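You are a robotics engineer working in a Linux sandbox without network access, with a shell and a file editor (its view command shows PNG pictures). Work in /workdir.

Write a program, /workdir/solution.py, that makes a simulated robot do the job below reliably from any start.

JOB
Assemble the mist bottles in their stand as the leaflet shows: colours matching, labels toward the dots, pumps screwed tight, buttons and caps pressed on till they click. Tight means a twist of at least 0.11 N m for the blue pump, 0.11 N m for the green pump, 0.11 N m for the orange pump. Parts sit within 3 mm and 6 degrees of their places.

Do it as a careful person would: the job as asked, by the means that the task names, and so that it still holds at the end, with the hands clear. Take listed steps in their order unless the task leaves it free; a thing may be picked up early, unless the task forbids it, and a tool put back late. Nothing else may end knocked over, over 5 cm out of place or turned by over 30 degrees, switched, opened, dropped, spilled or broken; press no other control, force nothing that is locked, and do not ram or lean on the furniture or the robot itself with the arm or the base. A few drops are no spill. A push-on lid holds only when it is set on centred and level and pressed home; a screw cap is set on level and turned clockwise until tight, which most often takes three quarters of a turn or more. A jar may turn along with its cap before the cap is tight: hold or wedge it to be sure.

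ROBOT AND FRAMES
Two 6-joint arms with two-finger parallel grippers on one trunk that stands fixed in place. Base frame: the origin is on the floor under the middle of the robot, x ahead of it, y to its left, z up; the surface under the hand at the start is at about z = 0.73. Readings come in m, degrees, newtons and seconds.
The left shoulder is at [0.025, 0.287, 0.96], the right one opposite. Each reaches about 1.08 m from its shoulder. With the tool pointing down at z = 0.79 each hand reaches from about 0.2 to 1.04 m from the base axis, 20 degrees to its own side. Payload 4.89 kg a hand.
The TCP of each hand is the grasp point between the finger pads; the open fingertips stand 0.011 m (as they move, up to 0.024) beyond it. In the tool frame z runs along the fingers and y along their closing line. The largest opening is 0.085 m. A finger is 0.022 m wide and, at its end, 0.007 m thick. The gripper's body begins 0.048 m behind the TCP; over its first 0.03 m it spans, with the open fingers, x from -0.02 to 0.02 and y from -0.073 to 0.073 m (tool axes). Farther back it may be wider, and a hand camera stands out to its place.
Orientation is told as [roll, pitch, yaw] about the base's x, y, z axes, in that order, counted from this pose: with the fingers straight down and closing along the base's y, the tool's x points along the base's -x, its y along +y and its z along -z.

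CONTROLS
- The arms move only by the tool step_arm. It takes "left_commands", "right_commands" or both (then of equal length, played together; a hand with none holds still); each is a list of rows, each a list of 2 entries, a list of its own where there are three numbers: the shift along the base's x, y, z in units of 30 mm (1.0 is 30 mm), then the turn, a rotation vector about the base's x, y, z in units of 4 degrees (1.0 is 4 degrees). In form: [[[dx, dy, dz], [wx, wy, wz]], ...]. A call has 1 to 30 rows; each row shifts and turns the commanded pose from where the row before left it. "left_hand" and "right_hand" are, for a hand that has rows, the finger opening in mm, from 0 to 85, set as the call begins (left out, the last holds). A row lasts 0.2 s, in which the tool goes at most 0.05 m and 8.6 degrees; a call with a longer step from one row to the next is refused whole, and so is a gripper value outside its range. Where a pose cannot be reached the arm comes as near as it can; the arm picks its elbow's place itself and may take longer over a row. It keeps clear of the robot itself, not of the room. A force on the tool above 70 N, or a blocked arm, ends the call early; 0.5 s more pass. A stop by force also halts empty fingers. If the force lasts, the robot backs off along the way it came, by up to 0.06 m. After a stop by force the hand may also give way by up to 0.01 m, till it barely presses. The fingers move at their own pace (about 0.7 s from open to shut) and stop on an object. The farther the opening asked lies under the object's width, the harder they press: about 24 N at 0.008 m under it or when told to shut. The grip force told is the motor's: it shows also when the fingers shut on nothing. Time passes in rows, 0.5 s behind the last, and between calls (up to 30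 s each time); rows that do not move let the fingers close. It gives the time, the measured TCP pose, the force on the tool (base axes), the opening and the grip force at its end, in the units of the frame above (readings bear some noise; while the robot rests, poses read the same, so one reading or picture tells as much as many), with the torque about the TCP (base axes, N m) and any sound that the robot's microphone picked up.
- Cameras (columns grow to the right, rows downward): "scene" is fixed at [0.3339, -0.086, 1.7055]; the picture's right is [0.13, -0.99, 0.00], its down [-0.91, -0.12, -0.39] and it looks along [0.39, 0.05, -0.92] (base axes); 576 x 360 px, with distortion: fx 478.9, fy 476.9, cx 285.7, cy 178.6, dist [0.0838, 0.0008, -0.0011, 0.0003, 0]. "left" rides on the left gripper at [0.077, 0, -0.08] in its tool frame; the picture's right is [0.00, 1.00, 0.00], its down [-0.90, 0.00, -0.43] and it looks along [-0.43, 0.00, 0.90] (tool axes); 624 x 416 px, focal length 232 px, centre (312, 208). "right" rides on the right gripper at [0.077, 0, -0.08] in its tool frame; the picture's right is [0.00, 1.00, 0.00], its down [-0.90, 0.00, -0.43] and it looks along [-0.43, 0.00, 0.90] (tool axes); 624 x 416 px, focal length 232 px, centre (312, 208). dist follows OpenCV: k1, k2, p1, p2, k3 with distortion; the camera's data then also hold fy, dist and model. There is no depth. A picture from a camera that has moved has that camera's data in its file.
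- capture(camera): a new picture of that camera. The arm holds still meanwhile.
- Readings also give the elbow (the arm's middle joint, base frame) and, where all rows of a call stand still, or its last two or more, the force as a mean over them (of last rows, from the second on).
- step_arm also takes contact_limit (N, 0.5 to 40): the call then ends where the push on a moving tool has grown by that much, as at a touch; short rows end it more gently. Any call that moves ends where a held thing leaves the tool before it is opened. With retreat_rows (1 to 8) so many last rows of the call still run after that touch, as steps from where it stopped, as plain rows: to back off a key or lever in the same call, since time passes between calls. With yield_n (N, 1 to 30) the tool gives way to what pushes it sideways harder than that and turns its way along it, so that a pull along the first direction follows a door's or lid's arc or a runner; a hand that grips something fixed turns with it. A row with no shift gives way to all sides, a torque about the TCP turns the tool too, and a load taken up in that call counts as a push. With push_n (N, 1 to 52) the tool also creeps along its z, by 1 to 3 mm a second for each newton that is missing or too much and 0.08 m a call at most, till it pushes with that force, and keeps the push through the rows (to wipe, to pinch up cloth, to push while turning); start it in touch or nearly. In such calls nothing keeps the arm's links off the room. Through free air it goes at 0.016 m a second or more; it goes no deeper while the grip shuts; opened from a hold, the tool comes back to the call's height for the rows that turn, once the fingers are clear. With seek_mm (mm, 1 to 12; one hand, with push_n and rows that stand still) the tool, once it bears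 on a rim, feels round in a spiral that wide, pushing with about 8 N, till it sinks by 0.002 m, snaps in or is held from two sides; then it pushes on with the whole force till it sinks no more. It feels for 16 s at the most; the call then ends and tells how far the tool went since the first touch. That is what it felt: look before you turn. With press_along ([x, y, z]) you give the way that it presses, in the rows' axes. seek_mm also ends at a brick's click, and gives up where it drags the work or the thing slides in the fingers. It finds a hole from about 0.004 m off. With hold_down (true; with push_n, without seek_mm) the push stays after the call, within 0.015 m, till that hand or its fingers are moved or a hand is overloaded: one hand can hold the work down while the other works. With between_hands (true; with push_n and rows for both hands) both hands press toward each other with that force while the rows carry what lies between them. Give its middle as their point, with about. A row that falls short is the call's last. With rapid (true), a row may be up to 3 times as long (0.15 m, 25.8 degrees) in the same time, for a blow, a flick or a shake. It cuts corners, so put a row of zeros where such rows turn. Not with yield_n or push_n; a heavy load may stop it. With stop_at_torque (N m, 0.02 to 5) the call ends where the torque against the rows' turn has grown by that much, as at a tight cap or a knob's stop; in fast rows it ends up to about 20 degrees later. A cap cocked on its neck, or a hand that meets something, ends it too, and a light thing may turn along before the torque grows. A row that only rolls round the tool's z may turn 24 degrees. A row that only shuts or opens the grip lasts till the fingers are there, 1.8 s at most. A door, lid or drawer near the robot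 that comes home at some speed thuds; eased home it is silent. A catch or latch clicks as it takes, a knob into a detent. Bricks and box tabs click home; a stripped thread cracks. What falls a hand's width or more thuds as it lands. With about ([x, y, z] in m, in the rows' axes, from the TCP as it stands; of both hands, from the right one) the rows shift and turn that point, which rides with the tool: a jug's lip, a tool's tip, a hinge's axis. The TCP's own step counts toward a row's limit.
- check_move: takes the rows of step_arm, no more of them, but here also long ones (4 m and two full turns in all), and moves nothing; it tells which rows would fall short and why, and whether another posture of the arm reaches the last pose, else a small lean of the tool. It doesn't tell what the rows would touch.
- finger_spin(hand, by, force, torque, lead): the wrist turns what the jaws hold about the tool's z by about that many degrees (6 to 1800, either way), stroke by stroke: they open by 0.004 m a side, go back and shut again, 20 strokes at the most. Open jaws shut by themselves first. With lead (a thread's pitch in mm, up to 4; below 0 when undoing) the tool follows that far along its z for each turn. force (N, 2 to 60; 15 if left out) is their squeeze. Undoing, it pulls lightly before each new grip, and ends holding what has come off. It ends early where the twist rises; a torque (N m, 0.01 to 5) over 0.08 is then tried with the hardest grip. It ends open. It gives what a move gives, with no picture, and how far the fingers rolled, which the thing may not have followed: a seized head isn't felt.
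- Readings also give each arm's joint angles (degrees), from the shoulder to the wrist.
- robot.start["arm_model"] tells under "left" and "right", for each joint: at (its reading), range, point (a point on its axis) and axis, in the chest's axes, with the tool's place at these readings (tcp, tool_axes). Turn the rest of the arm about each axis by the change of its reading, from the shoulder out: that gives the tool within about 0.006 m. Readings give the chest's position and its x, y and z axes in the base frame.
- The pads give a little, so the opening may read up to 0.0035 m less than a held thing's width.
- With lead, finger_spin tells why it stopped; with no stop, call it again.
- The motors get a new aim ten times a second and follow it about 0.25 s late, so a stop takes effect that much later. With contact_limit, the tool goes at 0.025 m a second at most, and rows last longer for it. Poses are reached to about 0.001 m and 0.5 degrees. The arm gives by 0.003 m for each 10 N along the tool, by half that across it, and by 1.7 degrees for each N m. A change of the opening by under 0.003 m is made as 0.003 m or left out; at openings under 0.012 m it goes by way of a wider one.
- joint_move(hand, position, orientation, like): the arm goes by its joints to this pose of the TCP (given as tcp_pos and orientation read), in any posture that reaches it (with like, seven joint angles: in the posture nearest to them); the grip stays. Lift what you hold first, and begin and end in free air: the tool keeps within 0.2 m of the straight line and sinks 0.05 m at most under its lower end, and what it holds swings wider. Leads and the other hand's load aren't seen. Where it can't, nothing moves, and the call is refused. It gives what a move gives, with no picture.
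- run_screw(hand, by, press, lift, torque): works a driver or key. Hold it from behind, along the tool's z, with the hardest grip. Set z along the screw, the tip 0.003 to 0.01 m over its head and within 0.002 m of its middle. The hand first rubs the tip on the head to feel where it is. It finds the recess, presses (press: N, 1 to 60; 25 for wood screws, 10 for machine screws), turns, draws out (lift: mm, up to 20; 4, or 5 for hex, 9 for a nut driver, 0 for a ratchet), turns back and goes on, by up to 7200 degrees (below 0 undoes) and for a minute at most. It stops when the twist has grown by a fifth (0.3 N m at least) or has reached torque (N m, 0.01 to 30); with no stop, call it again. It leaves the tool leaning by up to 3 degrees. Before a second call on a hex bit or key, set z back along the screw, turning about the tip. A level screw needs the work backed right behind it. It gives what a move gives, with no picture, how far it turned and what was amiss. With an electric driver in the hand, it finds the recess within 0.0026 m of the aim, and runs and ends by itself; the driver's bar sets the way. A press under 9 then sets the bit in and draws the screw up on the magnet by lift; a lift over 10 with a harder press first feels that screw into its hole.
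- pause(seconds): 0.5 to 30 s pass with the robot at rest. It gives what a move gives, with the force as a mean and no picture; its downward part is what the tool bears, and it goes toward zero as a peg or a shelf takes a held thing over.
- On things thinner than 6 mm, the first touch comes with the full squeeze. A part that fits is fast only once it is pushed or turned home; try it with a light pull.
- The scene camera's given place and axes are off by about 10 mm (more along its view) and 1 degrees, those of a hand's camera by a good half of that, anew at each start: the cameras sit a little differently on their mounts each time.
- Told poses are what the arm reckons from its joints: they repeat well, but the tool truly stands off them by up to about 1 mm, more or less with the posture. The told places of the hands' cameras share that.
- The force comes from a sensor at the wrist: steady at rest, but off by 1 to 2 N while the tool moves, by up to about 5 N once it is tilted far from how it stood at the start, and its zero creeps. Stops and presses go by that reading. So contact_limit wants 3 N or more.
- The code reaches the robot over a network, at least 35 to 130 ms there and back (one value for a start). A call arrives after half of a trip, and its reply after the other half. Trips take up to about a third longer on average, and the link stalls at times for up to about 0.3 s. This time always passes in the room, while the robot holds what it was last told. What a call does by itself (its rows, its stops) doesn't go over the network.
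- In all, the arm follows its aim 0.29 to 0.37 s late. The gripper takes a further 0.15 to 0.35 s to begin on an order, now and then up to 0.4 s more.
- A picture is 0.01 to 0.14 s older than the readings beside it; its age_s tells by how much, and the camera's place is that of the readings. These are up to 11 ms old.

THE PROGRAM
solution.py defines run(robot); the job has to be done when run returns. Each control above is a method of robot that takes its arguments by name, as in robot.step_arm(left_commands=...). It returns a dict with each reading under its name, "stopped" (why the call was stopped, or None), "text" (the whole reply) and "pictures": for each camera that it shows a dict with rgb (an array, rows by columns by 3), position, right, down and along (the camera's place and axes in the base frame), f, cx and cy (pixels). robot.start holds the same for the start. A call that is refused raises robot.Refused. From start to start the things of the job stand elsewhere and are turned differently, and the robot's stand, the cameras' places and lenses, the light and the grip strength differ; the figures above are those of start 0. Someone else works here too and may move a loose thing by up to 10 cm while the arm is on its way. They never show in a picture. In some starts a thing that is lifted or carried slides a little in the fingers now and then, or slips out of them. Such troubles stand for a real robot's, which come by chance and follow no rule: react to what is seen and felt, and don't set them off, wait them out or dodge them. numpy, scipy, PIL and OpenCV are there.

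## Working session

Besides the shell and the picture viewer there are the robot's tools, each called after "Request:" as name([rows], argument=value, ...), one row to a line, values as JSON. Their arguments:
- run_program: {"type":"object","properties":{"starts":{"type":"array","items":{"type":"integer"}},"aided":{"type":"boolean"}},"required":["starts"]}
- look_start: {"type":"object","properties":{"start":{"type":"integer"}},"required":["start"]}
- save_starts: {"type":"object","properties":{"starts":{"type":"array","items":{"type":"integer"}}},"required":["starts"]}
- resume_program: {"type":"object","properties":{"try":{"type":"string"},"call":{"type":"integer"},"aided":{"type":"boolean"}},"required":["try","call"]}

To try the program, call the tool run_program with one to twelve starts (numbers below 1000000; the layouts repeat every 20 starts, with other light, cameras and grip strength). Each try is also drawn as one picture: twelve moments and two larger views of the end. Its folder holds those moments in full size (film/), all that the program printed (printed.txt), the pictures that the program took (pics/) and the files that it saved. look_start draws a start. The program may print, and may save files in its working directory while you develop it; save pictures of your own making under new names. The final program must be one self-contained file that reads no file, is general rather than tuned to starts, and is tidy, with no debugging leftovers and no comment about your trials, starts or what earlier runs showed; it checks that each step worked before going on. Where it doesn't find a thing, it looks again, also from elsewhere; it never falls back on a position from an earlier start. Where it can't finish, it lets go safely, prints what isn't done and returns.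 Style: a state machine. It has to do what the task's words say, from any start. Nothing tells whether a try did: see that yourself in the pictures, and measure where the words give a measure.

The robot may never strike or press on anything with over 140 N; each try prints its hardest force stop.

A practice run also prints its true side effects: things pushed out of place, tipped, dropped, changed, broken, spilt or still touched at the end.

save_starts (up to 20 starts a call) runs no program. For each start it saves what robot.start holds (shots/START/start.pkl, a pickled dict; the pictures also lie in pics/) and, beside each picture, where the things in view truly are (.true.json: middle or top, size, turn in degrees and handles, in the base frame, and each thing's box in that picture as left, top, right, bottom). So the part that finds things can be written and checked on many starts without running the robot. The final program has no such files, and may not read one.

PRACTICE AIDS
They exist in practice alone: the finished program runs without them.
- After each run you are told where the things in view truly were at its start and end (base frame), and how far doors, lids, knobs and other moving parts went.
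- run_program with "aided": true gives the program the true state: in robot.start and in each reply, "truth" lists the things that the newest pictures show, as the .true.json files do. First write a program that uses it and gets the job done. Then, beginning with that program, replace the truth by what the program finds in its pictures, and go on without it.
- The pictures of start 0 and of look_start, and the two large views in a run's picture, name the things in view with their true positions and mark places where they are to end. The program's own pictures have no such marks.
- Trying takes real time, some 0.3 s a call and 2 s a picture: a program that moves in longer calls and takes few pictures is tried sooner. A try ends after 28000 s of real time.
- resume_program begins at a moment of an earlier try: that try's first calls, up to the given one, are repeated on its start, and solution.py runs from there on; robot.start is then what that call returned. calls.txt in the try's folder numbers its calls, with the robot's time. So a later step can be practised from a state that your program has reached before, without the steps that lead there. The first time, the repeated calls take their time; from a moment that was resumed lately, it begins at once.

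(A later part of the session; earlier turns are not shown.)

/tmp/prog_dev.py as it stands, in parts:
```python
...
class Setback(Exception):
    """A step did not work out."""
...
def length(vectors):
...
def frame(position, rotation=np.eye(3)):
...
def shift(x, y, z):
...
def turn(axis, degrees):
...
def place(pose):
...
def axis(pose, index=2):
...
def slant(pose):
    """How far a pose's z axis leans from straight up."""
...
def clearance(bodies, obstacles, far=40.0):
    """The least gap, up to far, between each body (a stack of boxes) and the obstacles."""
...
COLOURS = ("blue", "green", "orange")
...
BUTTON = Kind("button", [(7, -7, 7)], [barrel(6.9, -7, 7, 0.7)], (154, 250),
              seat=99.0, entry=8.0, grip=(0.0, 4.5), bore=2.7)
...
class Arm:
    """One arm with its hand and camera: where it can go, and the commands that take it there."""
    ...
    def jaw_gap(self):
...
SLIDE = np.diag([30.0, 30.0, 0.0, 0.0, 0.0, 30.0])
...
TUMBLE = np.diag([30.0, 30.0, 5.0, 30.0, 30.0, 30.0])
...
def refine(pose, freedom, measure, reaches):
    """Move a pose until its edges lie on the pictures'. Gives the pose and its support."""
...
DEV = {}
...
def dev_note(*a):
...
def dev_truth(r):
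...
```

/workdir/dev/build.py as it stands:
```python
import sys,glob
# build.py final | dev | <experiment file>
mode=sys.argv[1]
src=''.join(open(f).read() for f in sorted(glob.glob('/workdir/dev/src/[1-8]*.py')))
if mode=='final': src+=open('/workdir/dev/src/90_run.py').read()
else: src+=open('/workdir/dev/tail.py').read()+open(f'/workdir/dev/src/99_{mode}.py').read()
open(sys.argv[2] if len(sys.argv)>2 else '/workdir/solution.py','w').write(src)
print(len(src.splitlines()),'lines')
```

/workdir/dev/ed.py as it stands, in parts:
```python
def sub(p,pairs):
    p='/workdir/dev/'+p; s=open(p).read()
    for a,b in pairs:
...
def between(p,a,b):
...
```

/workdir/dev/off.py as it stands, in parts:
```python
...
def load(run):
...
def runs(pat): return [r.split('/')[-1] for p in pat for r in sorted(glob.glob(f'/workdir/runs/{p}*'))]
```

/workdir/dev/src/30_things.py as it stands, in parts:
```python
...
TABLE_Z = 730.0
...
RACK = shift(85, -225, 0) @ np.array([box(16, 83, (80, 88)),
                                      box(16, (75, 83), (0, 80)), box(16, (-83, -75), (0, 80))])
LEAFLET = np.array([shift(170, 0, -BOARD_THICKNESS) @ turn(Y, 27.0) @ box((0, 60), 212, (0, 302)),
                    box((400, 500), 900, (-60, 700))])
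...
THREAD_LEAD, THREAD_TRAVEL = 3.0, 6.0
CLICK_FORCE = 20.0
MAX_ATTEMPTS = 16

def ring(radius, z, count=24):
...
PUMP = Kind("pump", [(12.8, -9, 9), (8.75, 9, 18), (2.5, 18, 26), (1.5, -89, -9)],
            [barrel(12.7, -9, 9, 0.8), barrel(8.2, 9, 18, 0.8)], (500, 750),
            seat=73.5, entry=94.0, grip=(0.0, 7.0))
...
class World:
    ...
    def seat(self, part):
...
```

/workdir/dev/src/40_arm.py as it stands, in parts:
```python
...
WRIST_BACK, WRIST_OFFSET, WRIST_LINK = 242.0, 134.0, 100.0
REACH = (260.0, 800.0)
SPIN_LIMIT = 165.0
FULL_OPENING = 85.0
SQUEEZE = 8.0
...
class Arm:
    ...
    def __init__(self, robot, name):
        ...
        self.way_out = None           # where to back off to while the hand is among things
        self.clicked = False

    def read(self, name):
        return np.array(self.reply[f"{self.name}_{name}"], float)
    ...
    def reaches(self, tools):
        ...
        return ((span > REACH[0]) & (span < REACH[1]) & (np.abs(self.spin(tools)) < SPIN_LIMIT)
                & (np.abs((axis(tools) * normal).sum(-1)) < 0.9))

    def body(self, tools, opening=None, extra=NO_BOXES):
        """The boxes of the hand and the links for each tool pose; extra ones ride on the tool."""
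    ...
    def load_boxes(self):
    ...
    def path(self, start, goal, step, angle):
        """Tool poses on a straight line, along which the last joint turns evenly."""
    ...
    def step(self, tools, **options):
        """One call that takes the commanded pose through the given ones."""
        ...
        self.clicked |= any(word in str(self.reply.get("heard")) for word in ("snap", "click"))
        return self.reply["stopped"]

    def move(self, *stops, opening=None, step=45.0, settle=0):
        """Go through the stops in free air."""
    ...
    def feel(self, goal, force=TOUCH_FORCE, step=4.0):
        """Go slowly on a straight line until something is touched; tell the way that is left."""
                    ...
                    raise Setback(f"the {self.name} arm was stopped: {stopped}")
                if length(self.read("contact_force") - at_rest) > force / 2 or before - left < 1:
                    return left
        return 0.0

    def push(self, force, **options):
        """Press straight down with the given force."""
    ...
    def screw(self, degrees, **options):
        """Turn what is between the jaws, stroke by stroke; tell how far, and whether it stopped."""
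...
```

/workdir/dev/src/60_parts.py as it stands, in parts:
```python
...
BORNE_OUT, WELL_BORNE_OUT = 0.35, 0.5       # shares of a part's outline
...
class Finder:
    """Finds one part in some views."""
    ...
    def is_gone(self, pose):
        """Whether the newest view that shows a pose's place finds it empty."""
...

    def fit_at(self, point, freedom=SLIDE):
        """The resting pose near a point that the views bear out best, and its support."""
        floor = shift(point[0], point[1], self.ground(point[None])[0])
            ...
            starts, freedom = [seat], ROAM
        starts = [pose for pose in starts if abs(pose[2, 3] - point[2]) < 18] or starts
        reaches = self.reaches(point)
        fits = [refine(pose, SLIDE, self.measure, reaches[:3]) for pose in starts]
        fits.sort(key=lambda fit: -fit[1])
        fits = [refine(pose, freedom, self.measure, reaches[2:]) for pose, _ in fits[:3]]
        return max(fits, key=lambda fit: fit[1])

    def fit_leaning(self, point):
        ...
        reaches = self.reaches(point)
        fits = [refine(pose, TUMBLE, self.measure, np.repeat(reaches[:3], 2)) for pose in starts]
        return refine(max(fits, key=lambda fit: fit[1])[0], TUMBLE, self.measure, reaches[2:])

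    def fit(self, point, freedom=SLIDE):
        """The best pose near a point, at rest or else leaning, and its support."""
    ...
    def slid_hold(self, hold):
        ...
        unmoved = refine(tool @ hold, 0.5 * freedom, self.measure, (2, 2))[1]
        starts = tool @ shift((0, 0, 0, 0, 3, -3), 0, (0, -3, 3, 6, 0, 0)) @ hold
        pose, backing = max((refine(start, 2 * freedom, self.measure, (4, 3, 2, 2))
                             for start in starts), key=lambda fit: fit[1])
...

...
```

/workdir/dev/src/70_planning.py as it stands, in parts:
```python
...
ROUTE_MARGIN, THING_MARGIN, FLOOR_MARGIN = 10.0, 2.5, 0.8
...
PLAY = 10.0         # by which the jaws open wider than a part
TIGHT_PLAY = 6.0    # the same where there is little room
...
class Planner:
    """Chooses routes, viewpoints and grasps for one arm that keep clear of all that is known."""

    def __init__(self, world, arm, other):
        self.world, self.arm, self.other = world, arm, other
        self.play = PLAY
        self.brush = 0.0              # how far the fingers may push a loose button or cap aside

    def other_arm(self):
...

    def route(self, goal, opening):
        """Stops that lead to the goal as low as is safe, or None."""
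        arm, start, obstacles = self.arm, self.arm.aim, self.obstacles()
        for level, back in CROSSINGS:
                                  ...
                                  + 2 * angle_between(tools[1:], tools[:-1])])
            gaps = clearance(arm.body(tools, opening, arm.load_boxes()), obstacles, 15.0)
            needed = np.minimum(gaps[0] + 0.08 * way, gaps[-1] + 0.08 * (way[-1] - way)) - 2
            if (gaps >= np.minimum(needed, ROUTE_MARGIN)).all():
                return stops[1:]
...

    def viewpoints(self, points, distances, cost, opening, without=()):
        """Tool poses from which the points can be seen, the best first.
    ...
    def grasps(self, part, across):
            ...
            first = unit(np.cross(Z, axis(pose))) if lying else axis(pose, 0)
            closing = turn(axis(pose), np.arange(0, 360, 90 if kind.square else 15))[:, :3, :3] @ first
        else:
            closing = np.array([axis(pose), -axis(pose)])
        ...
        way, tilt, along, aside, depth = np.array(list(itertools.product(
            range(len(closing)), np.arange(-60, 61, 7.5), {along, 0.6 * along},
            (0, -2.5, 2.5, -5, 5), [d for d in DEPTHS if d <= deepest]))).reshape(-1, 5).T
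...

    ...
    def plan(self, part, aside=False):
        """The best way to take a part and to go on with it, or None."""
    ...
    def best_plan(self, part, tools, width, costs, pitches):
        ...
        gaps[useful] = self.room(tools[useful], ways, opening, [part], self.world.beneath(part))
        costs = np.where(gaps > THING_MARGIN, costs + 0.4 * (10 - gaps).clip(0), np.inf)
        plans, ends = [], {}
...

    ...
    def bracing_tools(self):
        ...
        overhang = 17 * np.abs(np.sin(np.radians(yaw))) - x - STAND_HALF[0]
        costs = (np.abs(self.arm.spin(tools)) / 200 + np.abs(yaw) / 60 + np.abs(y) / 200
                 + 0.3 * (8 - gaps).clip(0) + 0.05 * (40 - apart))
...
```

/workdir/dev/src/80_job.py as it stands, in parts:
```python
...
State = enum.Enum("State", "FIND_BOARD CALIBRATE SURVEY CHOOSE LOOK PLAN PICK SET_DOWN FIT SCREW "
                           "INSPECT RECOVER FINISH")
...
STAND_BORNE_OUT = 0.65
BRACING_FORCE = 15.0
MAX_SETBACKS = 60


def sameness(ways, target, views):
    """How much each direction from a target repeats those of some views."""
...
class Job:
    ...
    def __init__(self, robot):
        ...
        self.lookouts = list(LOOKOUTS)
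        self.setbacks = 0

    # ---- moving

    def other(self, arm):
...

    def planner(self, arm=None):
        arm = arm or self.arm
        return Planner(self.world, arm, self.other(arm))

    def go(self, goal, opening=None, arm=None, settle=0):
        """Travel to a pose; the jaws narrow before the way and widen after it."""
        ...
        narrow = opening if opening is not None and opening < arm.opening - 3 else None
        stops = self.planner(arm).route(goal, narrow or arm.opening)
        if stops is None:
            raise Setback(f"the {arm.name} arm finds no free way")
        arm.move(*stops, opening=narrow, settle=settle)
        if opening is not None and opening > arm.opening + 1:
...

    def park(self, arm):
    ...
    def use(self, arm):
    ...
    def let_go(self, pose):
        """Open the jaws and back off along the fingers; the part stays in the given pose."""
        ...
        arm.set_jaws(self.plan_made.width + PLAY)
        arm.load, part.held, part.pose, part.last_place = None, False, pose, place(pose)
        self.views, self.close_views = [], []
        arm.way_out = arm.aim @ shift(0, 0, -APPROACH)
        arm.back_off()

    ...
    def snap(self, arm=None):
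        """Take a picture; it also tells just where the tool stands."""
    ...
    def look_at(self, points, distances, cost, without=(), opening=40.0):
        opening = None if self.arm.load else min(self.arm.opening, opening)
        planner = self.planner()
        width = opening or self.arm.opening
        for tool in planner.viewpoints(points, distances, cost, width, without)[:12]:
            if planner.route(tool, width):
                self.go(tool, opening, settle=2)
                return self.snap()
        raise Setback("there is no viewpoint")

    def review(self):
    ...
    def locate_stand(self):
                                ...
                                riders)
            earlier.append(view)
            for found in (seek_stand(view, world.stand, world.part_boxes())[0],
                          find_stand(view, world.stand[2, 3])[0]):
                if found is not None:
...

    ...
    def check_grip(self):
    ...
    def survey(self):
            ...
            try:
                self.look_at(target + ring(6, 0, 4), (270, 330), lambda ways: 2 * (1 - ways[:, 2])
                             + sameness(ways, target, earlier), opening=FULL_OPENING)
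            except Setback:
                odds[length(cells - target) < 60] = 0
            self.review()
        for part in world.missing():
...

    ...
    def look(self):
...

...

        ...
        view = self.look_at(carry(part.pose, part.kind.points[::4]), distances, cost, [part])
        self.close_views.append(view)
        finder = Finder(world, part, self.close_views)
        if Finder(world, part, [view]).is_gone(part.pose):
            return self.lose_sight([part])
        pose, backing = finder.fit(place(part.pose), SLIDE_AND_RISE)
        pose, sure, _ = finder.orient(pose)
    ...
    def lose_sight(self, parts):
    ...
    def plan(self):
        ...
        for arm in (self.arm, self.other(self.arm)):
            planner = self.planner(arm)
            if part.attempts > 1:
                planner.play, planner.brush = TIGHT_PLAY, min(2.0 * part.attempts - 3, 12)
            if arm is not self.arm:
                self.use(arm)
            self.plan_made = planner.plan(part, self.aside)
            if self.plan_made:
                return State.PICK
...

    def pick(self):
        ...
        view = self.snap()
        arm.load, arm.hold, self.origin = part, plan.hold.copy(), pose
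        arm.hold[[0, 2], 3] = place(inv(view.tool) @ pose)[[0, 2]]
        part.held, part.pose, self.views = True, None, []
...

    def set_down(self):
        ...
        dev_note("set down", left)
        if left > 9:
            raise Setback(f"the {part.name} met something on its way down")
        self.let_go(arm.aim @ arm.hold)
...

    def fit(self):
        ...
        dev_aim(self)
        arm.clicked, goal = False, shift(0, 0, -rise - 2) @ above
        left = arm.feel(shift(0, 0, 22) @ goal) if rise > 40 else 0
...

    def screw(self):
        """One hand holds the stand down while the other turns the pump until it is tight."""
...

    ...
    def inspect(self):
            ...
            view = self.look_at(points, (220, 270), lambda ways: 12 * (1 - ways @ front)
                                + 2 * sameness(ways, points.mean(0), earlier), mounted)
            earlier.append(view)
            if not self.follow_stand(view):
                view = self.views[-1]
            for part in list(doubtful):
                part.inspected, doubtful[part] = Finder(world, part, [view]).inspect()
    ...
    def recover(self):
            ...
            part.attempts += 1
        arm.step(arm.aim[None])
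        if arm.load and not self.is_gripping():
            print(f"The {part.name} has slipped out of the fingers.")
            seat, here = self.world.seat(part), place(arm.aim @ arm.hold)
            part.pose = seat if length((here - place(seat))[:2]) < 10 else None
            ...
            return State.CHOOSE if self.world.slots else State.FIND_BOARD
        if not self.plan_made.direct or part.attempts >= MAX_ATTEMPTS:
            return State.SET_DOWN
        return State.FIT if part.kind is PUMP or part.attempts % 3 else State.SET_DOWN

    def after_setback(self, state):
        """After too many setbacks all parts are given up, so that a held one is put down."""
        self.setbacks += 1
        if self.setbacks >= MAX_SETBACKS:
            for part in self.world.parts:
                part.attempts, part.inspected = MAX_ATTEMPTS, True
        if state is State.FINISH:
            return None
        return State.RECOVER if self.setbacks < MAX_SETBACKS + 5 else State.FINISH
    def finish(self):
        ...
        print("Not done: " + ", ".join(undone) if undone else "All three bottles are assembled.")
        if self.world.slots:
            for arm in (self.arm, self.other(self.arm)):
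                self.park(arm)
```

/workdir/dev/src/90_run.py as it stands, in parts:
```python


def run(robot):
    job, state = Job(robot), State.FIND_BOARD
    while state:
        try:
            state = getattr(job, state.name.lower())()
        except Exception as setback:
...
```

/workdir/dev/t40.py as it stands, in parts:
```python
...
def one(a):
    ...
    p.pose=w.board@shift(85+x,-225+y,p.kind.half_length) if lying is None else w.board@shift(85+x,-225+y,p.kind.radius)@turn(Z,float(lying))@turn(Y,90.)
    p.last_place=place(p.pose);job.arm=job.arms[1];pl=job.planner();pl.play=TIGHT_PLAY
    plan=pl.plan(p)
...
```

```bash
cd /workdir/dev; cp -r src /tmp/src_016; cat > /tmp/e1.py <<'E'
import sys; sys.path.insert(0,'/workdir/dev')
from ed import *
sub('src/30_things.py',[("CLICK_FORCE = 20.0\n","CLICK_FORCES = (20.0, 34.0)\n")])
sub('src/40_arm.py',[
("REACH = (260.0, 800.0)\n","REACH = (260.0, 800.0)\nCROSS_REACH = 260.0           # of the wrist into the other arm's half\n"),
("""        self.clicked = False

    def read""","""        self.clicked = False          # whether the part in the hand has been heard to click
        self.jolts = 0                # stops by force

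    def read"""),
("""                & (np.abs((axis(tools) * normal).sum(-1)) < 0.9))
""","""                & (np.abs((axis(tools) * normal).sum(-1)) < 0.9)
                & (self.side * centre[..., 1] > -CROSS_REACH))
"""),
("""        return self.reply["stopped"]

    def move""","""        self.jolts += "passed its limit" in str(self.reply["stopped"])
        return self.reply["stopped"]

    def move"""),
("""                if length(self.read("contact_force") - at_rest) > force / 2 or before - left < 1:
                    return left
""","""                pressing = length(self.read("contact_force") - at_rest) > force / 2
                if pressing or self.clicked or before - left < 1:
                    return left
"""),
])
sub('src/60_parts.py',[
("""    def fit_at(self, point, freedom=SLIDE):
""","""    def settle(self, pose, freedom, reaches):
        \"\"\"Refine a pose. It has no support if it ends up inside the rack or the leaflet.\"\"\"
        pose, backing = refine(pose, freedom, self.measure, reaches)
        solid = self.world.board @ np.concatenate([RACK, LEAFLET])
        return pose, backing * (clearance(pose @ self.kind.boxes[None, :1], solid)[0] > -8)

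    def fit_at(self, point, freedom=SLIDE):
"""),
("starts = [pose for pose in starts if abs(pose[2, 3] - point[2]) < 18] or starts","starts = [pose for pose in starts if pose[2, 3] > point[2] - 18] or starts"),
("fits = [refine(pose, SLIDE, self.measure, reaches[:3]) for pose in starts]","fits = [self.settle(pose, SLIDE, reaches[:3]) for pose in starts]"),
("fits = [refine(pose, freedom, self.measure, reaches[2:]) for pose, _ in fits[:3]]","fits = [self.settle(pose, freedom, reaches[2:]) for pose, _ in fits[:3]]"),
("fits = [refine(pose, TUMBLE, self.measure, np.repeat(reaches[:3], 2)) for pose in starts]","fits = [self.settle(pose, TUMBLE, np.repeat(reaches[:3], 2)) for pose in starts]"),
("return refine(max(fits, key=lambda fit: fit[1])[0], TUMBLE, self.measure, reaches[2:])","return self.settle(max(fits, key=lambda fit: fit[1])[0], TUMBLE, reaches[2:])"),
("""        starts = tool @ shift((0, 0, 0, 0, 3, -3), 0, (0, -3, 3, 6, 0, 0)) @ hold
""","""        if unmoved > WELL_BORNE_OUT:
            slides = shift((0, 0, 0, 0, 3, -3), 0, (0, -3, 3, 6, 0, 0))
        else:
            slides = shift(*np.meshgrid(np.arange(-8, 9, 4), 0, np.arange(-6, 22, 3)))
        starts = tool @ slides.reshape(-1, 4, 4) @ hold
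"""),
])
sub('src/70_planning.py',[
("""    def __init__(self, world, arm, other):
        self.world, self.arm, self.other = world, arm, other
        self.play = PLAY
        self.brush = 0.0              # how far the fingers may push a loose button or cap aside
""","""    def __init__(self, world, arm, other, failures=0):
        \"\"\"After failures it makes do with less room, and may brush a loose button or cap aside.\"\"\"
        self.world, self.arm, self.other = world, arm, other
        self.play = TIGHT_PLAY if failures else PLAY
        self.brush = np.clip(2.0 * failures - 1, 0, 12)
        self.margin, self.grain = (THING_MARGIN, 15.0) if failures < 2 else (0.1, 7.5)
"""),
("""    def route(self, goal, opening):
        \"\"\"Stops that lead to the goal as low as is safe, or None.\"\"\"
""","""    def route(self, goal, opening, margin=ROUTE_MARGIN):
        \"\"\"Stops that lead to the goal as low as the margin allows, or None.\"\"\"
"""),
("arm.load_boxes()), obstacles, 15.0)\n            needed","arm.load_boxes()), obstacles, margin + 5)\n            needed"),
("np.minimum(needed, ROUTE_MARGIN)","np.minimum(needed, margin)"),
("""            closing = turn(axis(pose), np.arange(0, 360, 90 if kind.square else 15))[:, :3, :3] @ first
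""","""            angles = np.arange(0, 360, 90 if kind.square else self.grain)
            closing = turn(axis(pose), angles)[:, :3, :3] @ first
"""),
("np.arange(-60, 61, 7.5), {along","np.arange(-60, 61, self.grain / 2), {along"),
("costs = np.where(gaps > THING_MARGIN, costs + 0.4 * (10 - gaps).clip(0), np.inf)","costs = np.where(gaps > self.margin, costs + 0.4 * (10 - gaps).clip(0), np.inf)"),
("np.abs(yaw) / 60 + np.abs(y) / 200","np.abs(yaw) / 60 + np.abs(y) / 60"),
])
sub('src/80_job.py',[
("BRACING_FORCE = 15.0\nMAX_SETBACKS = 60\n","BRACING_FORCE = 26.0\nMAX_SETBACKS, MAX_JOLTS = 60, 4\n"),
("""        self.setbacks = 0

""","""        self.setbacks = 0
        self.stumbles = 0             # setbacks since the part was taken

"""),
("""    def planner(self, arm=None):
        arm = arm or self.arm
        return Planner(self.world, arm, self.other(arm))
""","""    def planner(self, arm=None, failures=0):
        arm = arm or self.arm
        return Planner(self.world, arm, self.other(arm), failures)
"""),
("""        stops = self.planner(arm).route(goal, narrow or arm.opening)
        if stops is None:
            raise Setback(f"the {arm.name} arm finds no free way")
""","""        for margin in (ROUTE_MARGIN + 20 * arm.jolts, ROUTE_MARGIN, 3.0):
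            stops = self.planner(arm).route(goal, narrow or arm.opening, margin)
            if stops:
                break
        else:
            raise Setback(f"the {arm.name} arm finds no free way")
"""),
("""        arm.load, part.held, part.pose, part.last_place = None, False, pose, place(pose)
        self.views, self.close_views = [], []
""","""        arm.load, arm.clicked = None, False
        part.held, part.pose, part.last_place = False, pose, place(pose)
        self.views, self.close_views = [], []
"""),
("""        opening = None if self.arm.load else min(self.arm.opening, opening)
        planner = self.planner()
        width = opening or self.arm.opening
        for tool in planner.viewpoints(points, distances, cost, width, without)[:12]:
            if planner.route(tool, width):
                self.go(tool, opening, settle=2)
                return self.snap()
        raise Setback("there is no viewpoint")
""","""        \"\"\"A picture of the points, if need be from farther off; None if there is no viewpoint.\"\"\"
        opening = None if self.arm.load else min(self.arm.opening, opening)
        planner, width = self.planner(), opening or self.arm.opening
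        for more in (0, 90):
            tools = planner.viewpoints(points, np.add(distances, more), cost, width, without)
            for tool in tools[:12]:
                if planner.route(tool, width):
                    self.go(tool, opening, settle=2)
                    return self.snap()
            self.park(self.arm)
        return None
"""),
("""                                riders)
            earlier.append(view)
""","""                                riders)
            if view is None:
                continue
            earlier.append(view)
"""),
("""            try:
                self.look_at(target + ring(6, 0, 4), (270, 330), lambda ways: 2 * (1 - ways[:, 2])
                             + sameness(ways, target, earlier), opening=FULL_OPENING)
            except Setback:
                odds""","""            if not self.look_at(target + ring(6, 0, 4), (270, 330), lambda ways: 2 * (1 - ways[:, 2])
                                + sameness(ways, target, earlier), opening=FULL_OPENING):
                odds"""),
("""        self.close_views.append(view)
        finder = Finder(world, part, self.close_views)
        if Finder(world, part, [view]).is_gone(part.pose):
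            return self.lose_sight([part])
""","""        if view is None or Finder(world, part, [view]).is_gone(part.pose):
            return self.lose_sight([part])
        self.close_views.append(view)
        finder = Finder(world, part, self.close_views)
"""),
("""            planner = self.planner(arm)
            if part.attempts > 1:
                planner.play, planner.brush = TIGHT_PLAY, min(2.0 * part.attempts - 3, 12)
            if arm is not self.arm:
                self.use(arm)
            self.plan_made = planner.plan(part, self.aside)
""","""            if arm is not self.arm:
                self.use(arm)
            self.plan_made = self.planner(arm, part.attempts - 1).plan(part, self.aside)
"""),
("""        arm.load, arm.hold, self.origin = part, plan.hold.copy(), pose
""","""        arm.load, arm.hold, arm.clicked = part, plan.hold.copy(), False
        self.origin, self.stumbles = pose, 0
"""),
("        if left > 9:\n","        if left > 9 and self.stumbles < 2:\n"),
(between('src/80_job.py',"        arm.clicked, goal = False, shift","    def screw(self):"),
'''        goal = shift(0, 0, -rise - 2) @ above
        left = arm.feel(shift(0, 0, 22) @ goal) if rise > 40 else 0
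        left = left + 22 if left else arm.feel(goal, step=2.0)
        dev_note("lowered", left, arm.read("contact_force"), arm.clicked)
        if left > 5.5 and not arm.clicked:
            arm.push(8.0, seek_mm=4)
            dev_note("sought", arm.reply["stopped"])
            left = arm.feel(frame((*place(arm.aim)[:2], goal[2, 3]), goal[:3, :3]), step=2.0)
            dev_note("lowered", left, arm.read("contact_force"), arm.clicked)
        if left > 5.5 and not arm.clicked:
            raise Setback(f"the {part.name} does not go in")
        for force in CLICK_FORCES if kind.bore else ():
            if not arm.clicked:
                arm.push(force)
        if not arm.clicked:
            self.check_grip()
            if kind.bore:
                raise Setback(f"the {part.name} does not click")
        return self.leave_seated()

    def leave_seated(self):
        """Let go of the part on its seat; the fingers stay round a pump if they can turn it."""
        world, arm, part = self.world, self.arm, self.part
        part.mounted, part.done = True, part.kind is not PUMP
        slid = length(place(arm.hold - self.plan_made.hold))
        if part.kind is PUMP and slant(arm.aim) > 178 and slid < 4:
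            arm.load, part.held, part.pose = None, False, world.seat(part)
            return State.SCREW
        self.let_go(world.seat(part))
        return State.CHOOSE

'''),
("""                                + 2 * sameness(ways, points.mean(0), earlier), mounted)
            earlier.append(view)
""","""                                + 2 * sameness(ways, points.mean(0), earlier), mounted)
            if view is None:
                raise Setback("the stand cannot be seen from the front")
            earlier.append(view)
"""),
("""        arm.step(arm.aim[None])
        if arm.load and not""","""        arm.step(arm.aim[None])
        if arm.load and arm.clicked:
            return self.leave_seated()
        if arm.load and not"""),
("""        if not self.plan_made.direct or part.attempts >= MAX_ATTEMPTS:
            return State.SET_DOWN
        return State.FIT if part.kind is PUMP or part.attempts % 3 else State.SET_DOWN
""","""        patient = self.stumbles < (5 if part.kind is PUMP else 3) and part.attempts < MAX_ATTEMPTS
        return State.FIT if self.plan_made.direct and patient else State.SET_DOWN
"""),
("""        self.setbacks += 1
        if self.setbacks >= MAX_SETBACKS:
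""","""        self.setbacks += 1
        self.stumbles += 1
        if sum(arm.jolts for arm in self.arms) >= MAX_JOLTS:
            self.setbacks = max(self.setbacks + 2, MAX_SETBACKS)
        if self.setbacks >= MAX_SETBACKS:
"""),
("""        if self.world.slots:
            for arm in (self.arm, self.other(self.arm)):
""","""        if self.arm.load:
            self.arm.feel(shift(0, 0, TABLE_Z - self.arm.aim[2, 3]) @ self.arm.aim)
            self.let_go(self.arm.aim @ self.arm.hold)
        if self.world.slots:
            for arm in (self.arm, self.other(self.arm)):
"""),
])
E
python /tmp/e1.py; sed -i 's/pl=job.planner();pl.play=TIGHT_PLAY/pl=job.planner(failures=2)/' t40.py; python t40.py "[(2,None)]"; python t42.py | tail -3
```

```text
button None 180.95100569725037
 -30 o o o o o o o o o o o o o o o o o o o o o
 -20 o o o o o o o o o o o o o o o o o o o o o
 -10 o o o - - o o o o o o o o o o o - - o o o
   0 o o o - - o o o o o o o o o o o - - o o o
  10 o o o - - o o o o o o o o o o - - - - o o
  20 o o o - - o o o o o o o o o o o - - o o o
  30 o o o o o o o o o o o o o o o o o o o o o
  40 o o o o o o o o o o o o o o o o o o o o o
[732.55  13.73 759.54] 2 [746.1   14.15 788.04] 1.4787793334710982e-06 0.7044501879931102
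[808.15  32.75 778.04] 2 [788.77  22.94 776.04] 0.0 0.0
[682.76  10.41 790.04] 1 [692.25   4.9  788.04] 0.0 0.251805037195088
```

```bash
cd /workdir/runs; grep -H -E "slipped|slid |has moved|not where" 01*/printed.txt | cut -c1-140; ls; cat 016_start5/printed.txt
```

```text
013_start0/printed.txt:The green cap is not where it was seen.
014_start2/printed.txt:The green bottle has slid in the fingers.
014_start4/printed.txt:The green cap is not where it was seen.
014_start4/printed.txt:The green cap is not where it was seen.
014_start4/printed.txt:The green cap has moved.
014_start4/printed.txt:The green cap has slid in the fingers.
014_start4/printed.txt:The green cap has slid in the fingers.
014_start7/printed.txt:The orange bottle has slid in the fingers.
014_start7/printed.txt:The orange bottle has slid in the fingers.
014_start7/printed.txt:The orange bottle has slid in the fingers.
014_start7/printed.txt:The orange bottle has slid in the fingers.
014_start7/printed.txt:The orange bottle has slid in the fingers.
014_start9/printed.txt:The orange bottle is not where it was seen.
014_start9/printed.txt:The blue cap has slid in the fingers.
014_start9/printed.txt:The green cap has slid in the fingers.
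016_start10/printed.txt:The green pump has slid in the fingers.
016_start10/printed.txt:The blue button has slid in the fingers.
016_start10/printed.txt:The orange button is not where it was seen.
016_start16/printed.txt:The blue button has moved.
016_start16/printed.txt:The blue button has slid in the fingers.
016_start18/printed.txt:The orange bottle has slid in the fingers.
016_start18/printed.txt:The orange button is not where it was seen.
016_start3/printed.txt:The orange button has slipped out of the fingers.
016_start3/printed.txt:The orange button has slipped out of the fingers.
016_start5/printed.txt:The green cap is not where it was seen.
016_start6/printed.txt:The green bottle has slid in the fingers.
016_start6/printed.txt:The green pump has slid in the fingers.
016_start6/printed.txt:The blue pump has slid in the fingers.
016_start6/printed.txt:The blue cap has slipped out of the fingers.
016_start6/printed.txt:The orange cap has slid in the fingers.
016_start6/printed.txt:The blue cap has slid in the fingers.
016_start8/printed.txt:The green bottle has slid in the fingers.
016_start8/printed.txt:The green button has slid in the fingers.
016_start8/printed.txt:The orange cap has slid in the fingers.
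016_start8/printed.txt:The green cap has slipped out of the fingers.
002_start1
003_start0
004_start0
005_start0
006_start0
007_start0
008_start0
010_start0
011_start16
011_start2
011_start4
011_start9
012_start0
013_start0
014_start2
014_start4
014_start7
014_start9
015_start7
016_start1
016_start10
016_start11
016_start12
016_start16
016_start18
016_start19
016_start3
016_start5
016_start6
016_start7
016_start8
The green cap is not where it was seen.
All three bottles are assembled.
t=956 real=1138 cpu=87 calls=390
```

```bash
cd /workdir/dev; cat > t43.py <<'E'
from off import *
for run in runs(sys.argv[1:]):
    log=load(run);calls,snaps=log
    for n,c in enumerate(calls):
        d=c[2]
        if 'left the tool' in str(d.get('stopped')) or 'thud' in str(d.get('heard')):
            s=[s for s in snaps if s[2]<n][-1];ai=s[3]['job']['arm'][1];a=['left','right'][ai];pn=s[3]['parts'][s[3]['job']['part'][1]]['name']
            print(run,n,s[1],pn,c[0],len(c[1].get(a+'_commands',[])),'|',str(d.get('stopped'))[:60],d.get('heard'))
            for m in range(n-3,n+3):
                e=calls[m][2]
                if a+'_tcp_pos' in e: print('    ',m,calls[m][0],e.get('time'),e[a+'_tcp_pos'],e[a+'_opening'],e[a+'_grasp_force'],(dev_truth(e).get(pn) or {}).get('centre'),(dev_truth(e).get(pn) or {}).get('tilt'))
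E
python t43.py 016_start3 016_start6 016_start8 | head -70 | cut -c1-170
```

```text
016_start3 208 FIT orange button step_arm 14 | stopped in row 7 (left hand): the held thing left the tool;  thud
     205 step_arm 649.0 [0.5359, 0.2115, 0.7686] 0.0141 26.2 [0.536, 0.212, 0.749] 0
     207 step_arm 650.1 [0.5363, 0.2115, 0.8139] 0.0141 26.7 [0.536, 0.212, 0.794] 0
     208 step_arm 652.2 [0.5713, 0.1162, 0.9395] 0.0064 0.1 [0.511, 0.229, 0.749] 180
     209 step_arm 653.1 [0.5712, 0.1163, 0.9395] 0.0064 0.0 [0.511, 0.229, 0.749] 180
     210 step_arm 655.1 [0.5911, 0.1196, 0.9212] 0.0064 0.0 [0.511, 0.229, 0.749] 180
016_start3 284 PICK orange button step_arm 2 | stopped in row 2 (left hand): the held thing left the tool;  None
     281 step_arm 788.2 [0.5494, 0.2291, 0.7691] 0.0198 0.0 [0.55, 0.229, 0.749] 0
     282 step_arm 789.5 [0.5494, 0.229, 0.7691] 0.0141 27.6 [0.55, 0.229, 0.749] 0
     284 step_arm 790.9 [0.5489, 0.2284, 0.8142] 0.0061 0.0 [0.55, 0.229, 0.749] 0
     285 step_arm 791.8 [0.549, 0.2285, 0.8141] 0.0061 0.3 [0.55, 0.229, 0.749] 0
     286 step_arm 793.8 [0.591, 0.2395, 0.9209] 0.0061 0.0 [0.55, 0.229, 0.749] 0
016_start3 514 FINISH blue cap step_arm 8 | None thud, thud
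     511 step_arm 1139.0 [0.6261, -0.232, 0.9126] 0.0211 39.2 [0.626, -0.232, 0.904] 0
     513 step_arm 1140.4 [0.6262, -0.2319, 0.9121] 0.0211 40.0 [0.626, -0.232, 0.904] 0
     514 step_arm 1142.9 [0.4006, -0.4488, 1.0268] 0.0211 38.8 [0.4, -0.449, 1.018] 5Traceback (most recent call last):
  File "/workdir/dev/t43.py", line 10, in <module>
    e=calls[m][2]
      ~~~~~^^^
IndexError: list index out of range
```

```bash
cd /workdir/dev; sed -i 's/range(n-3,n+3)/range(n-3,min(n+3,len(calls)))/' t43.py; python t43.py 016_start6 016_start8 | head -40 | cut -c1-170; grep -n -A14 -m1 "left the tool" ../runs/016_start6/notes.txt | cut -c1-150;  grep -n -B3 -A8  "SETBACK" ../runs/016_start8/notes.txt | cut -c1-150 | head -40
```

```text
016_start6 264 PICK blue cap step_arm 2 | stopped in row 2 (right hand): the held thing left the tool; None
     261 step_arm 712.1 [0.5085, -0.1146, 0.7628] 0.0319 0.1 [0.507, -0.129, 0.753] 89
     262 step_arm 714.2 [0.5088, -0.1154, 0.762] 0.022 30.0 [0.507, -0.129, 0.753] 89
     264 step_arm 715.7 [0.5139, -0.079, 0.7888] 0.0136 0.6 [0.548, -0.101, 0.753] 90
     265 step_arm 716.2 [0.514, -0.079, 0.7888] 0.0139 0.1 [0.556, -0.104, 0.753] 90
     266 step_arm 718.9 [0.5468, -0.082, 0.9204] 0.0139 0.0 [0.556, -0.104, 0.753] 90
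016_start6 265 RECOVER blue cap step_arm 1 | stopped in row 1 (right hand): the held thing left the tool; None
     262 step_arm 714.2 [0.5088, -0.1154, 0.762] 0.022 30.0 [0.507, -0.129, 0.753] 89
     264 step_arm 715.7 [0.5139, -0.079, 0.7888] 0.0136 0.6 [0.548, -0.101, 0.753] 90
     265 step_arm 716.2 [0.514, -0.079, 0.7888] 0.0139 0.1 [0.556, -0.104, 0.753] 90
     266 step_arm 718.9 [0.5468, -0.082, 0.9204] 0.0139 0.0 [0.556, -0.104, 0.753] 90
016_start8 349 PICK green cap step_arm 1 | stopped in row 1 (right hand): the held thing left the tool; None
     346 step_arm 884.7 [0.8516, -0.3218, 0.7781] 0.0387 0.2 [0.849, -0.322, 0.753] 90
     347 step_arm 886.8 [0.8516, -0.3218, 0.7781] 0.0291 36.9 [0.849, -0.322, 0.753] 90
     349 step_arm 888.0 [0.8574, -0.3207, 0.8233] 0.0185 0.1 [0.861, -0.328, 0.753] 90
     350 step_arm 888.9 [0.8574, -0.3207, 0.823] 0.0213 0.1 [0.861, -0.328, 0.753] 90
     351 step_arm 890.8 [0.9004, -0.3202, 0.944] 0.0213 0.1 [0.861, -0.328, 0.753] 90
170:    [264] call step_arm None stopped in row 2 (right hand): the held thing left the tool; the commanded pose is now the measured one
171-    [264] SETBACK the right arm was stopped: stopped in row 2 (right hand): the held thing left the tool; the commanded pose is now the measured o
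172-[264] t=716 real=999 cpu=75 RECOVER blue cap right
173-    [265] call step_arm None stopped in row 1 (right hand): the held thing left the tool; the commanded pose is now the measured one
174-[265] t=716 real=999 cpu=75 CHOOSE blue cap right
175-[265] t=716 real=999 cpu=75 SURVEY blue cap right
176-[267] t=719 real=1001 cpu=75 CHOOSE blue cap right
177-[267] t=719 real=1001 cpu=75 LOOK orange cap right
178-    [269] look [ 667.78 -308.48  752.76] 90.0 0.83 1.0
179-[269] t=723 real=1004 cpu=76 LOOK orange cap right
180-    [271] look [ 667.87 -309.05  753.08] 90.0 0.85 2.0
181-[271] t=728 real=1008 cpu=77 PLAN orange cap right
182-[271] t=728 real=1009 cpu=78 PICK orange cap right
183-    [274] before [ 0.27 -0.38  0.  ] 2.63 0.72
184-[279] t=743 real=1020 cpu=78 SET_DOWN orange cap right
234-[341] t=876 real=1108 cpu=94 PICK green cap right
235-    [344] before [-0.17  0.46  0.  ] 2.24 0.8
236-    [349] call step_arm None stopped in row 1 (right hand): the held thing left the tool; the commanded pose is now the measured one
237:    [349] SETBACK the right arm was stopped: stopped in row 1 (right hand): the held thing left the tool; the commanded pose is now the measured o
238-[349] t=888 real=1115 cpu=94 RECOVER green cap right
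239-[350] t=889 real=1116 cpu=94 CHOOSE green cap right
240-[350] t=889 real=1116 cpu=94 SURVEY green cap right
241-[352] t=891 real=1118 cpu=94 CHOOSE green cap right
242-[352] t=891 real=1118 cpu=94 LOOK green cap right
243-    [354] look [ 860.18 -329.63  753.79] 90.0 0.87 0.33
244-[354] t=894 real=1120 cpu=95 LOOK green cap right
245-    [356] look [ 860.11 -329.7   753.91] 90.0 0.84 0.81
```

```bash
cd /workdir/dev; cat > src/99_drop.py <<'E'

_step = Arm.step
DROP = {}


def _dropping_step(arm, tools, **options):
    part = arm.load
    if part is not None and part.name in DROP and length(place(tools[-1]) - place(arm.aim)) > 20:
        if DROP[part.name] > 0:
            DROP[part.name] -= 1
        else:
            del DROP[part.name]
            if len(tools) < 5:
                tools = arm.path(arm.aim, tools[-1], 15.0, 8.0)
            k = DEV['rng'].integers(1, max(2, min(len(tools) - 2, 7)))
            _step(arm, tools[:k], **options)
            w = arm.jaw_gap()
            dev_note('DROPPING', part.name, place(arm.aim))
            _step(arm, tools[k:k + 3], **{arm.name + '_hand': w + 8})
            _step(arm, arm.aim[None], **{arm.name + '_hand': w - 8})
            return 'stopped: the held thing left the tool'
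    return _step(arm, tools, **options)


Arm.step = _dropping_step
_ds = dev_start


def dev_start(robot):
    rng = DEV['rng'] = np.random.default_rng(int(abs(sum(robot.start['right_tcp_pos']) * 1e5)))
    DROP[rng.choice(COLOURS) + ' bottle'] = int(rng.random() < 0.75)
    DROP[rng.choice(COLOURS) + ' pump'] = int(rng.random() < 0.6)
    print(DROP)
    DEV['stop'] = lambda job, state: state is State.LOOK and job.part.kind is BUTTON and not job.aside
    return _ds(robot)

E
cat src/99_dev.py >> src/99_drop.py; python build.py drop
```

```text
2079 lines
```

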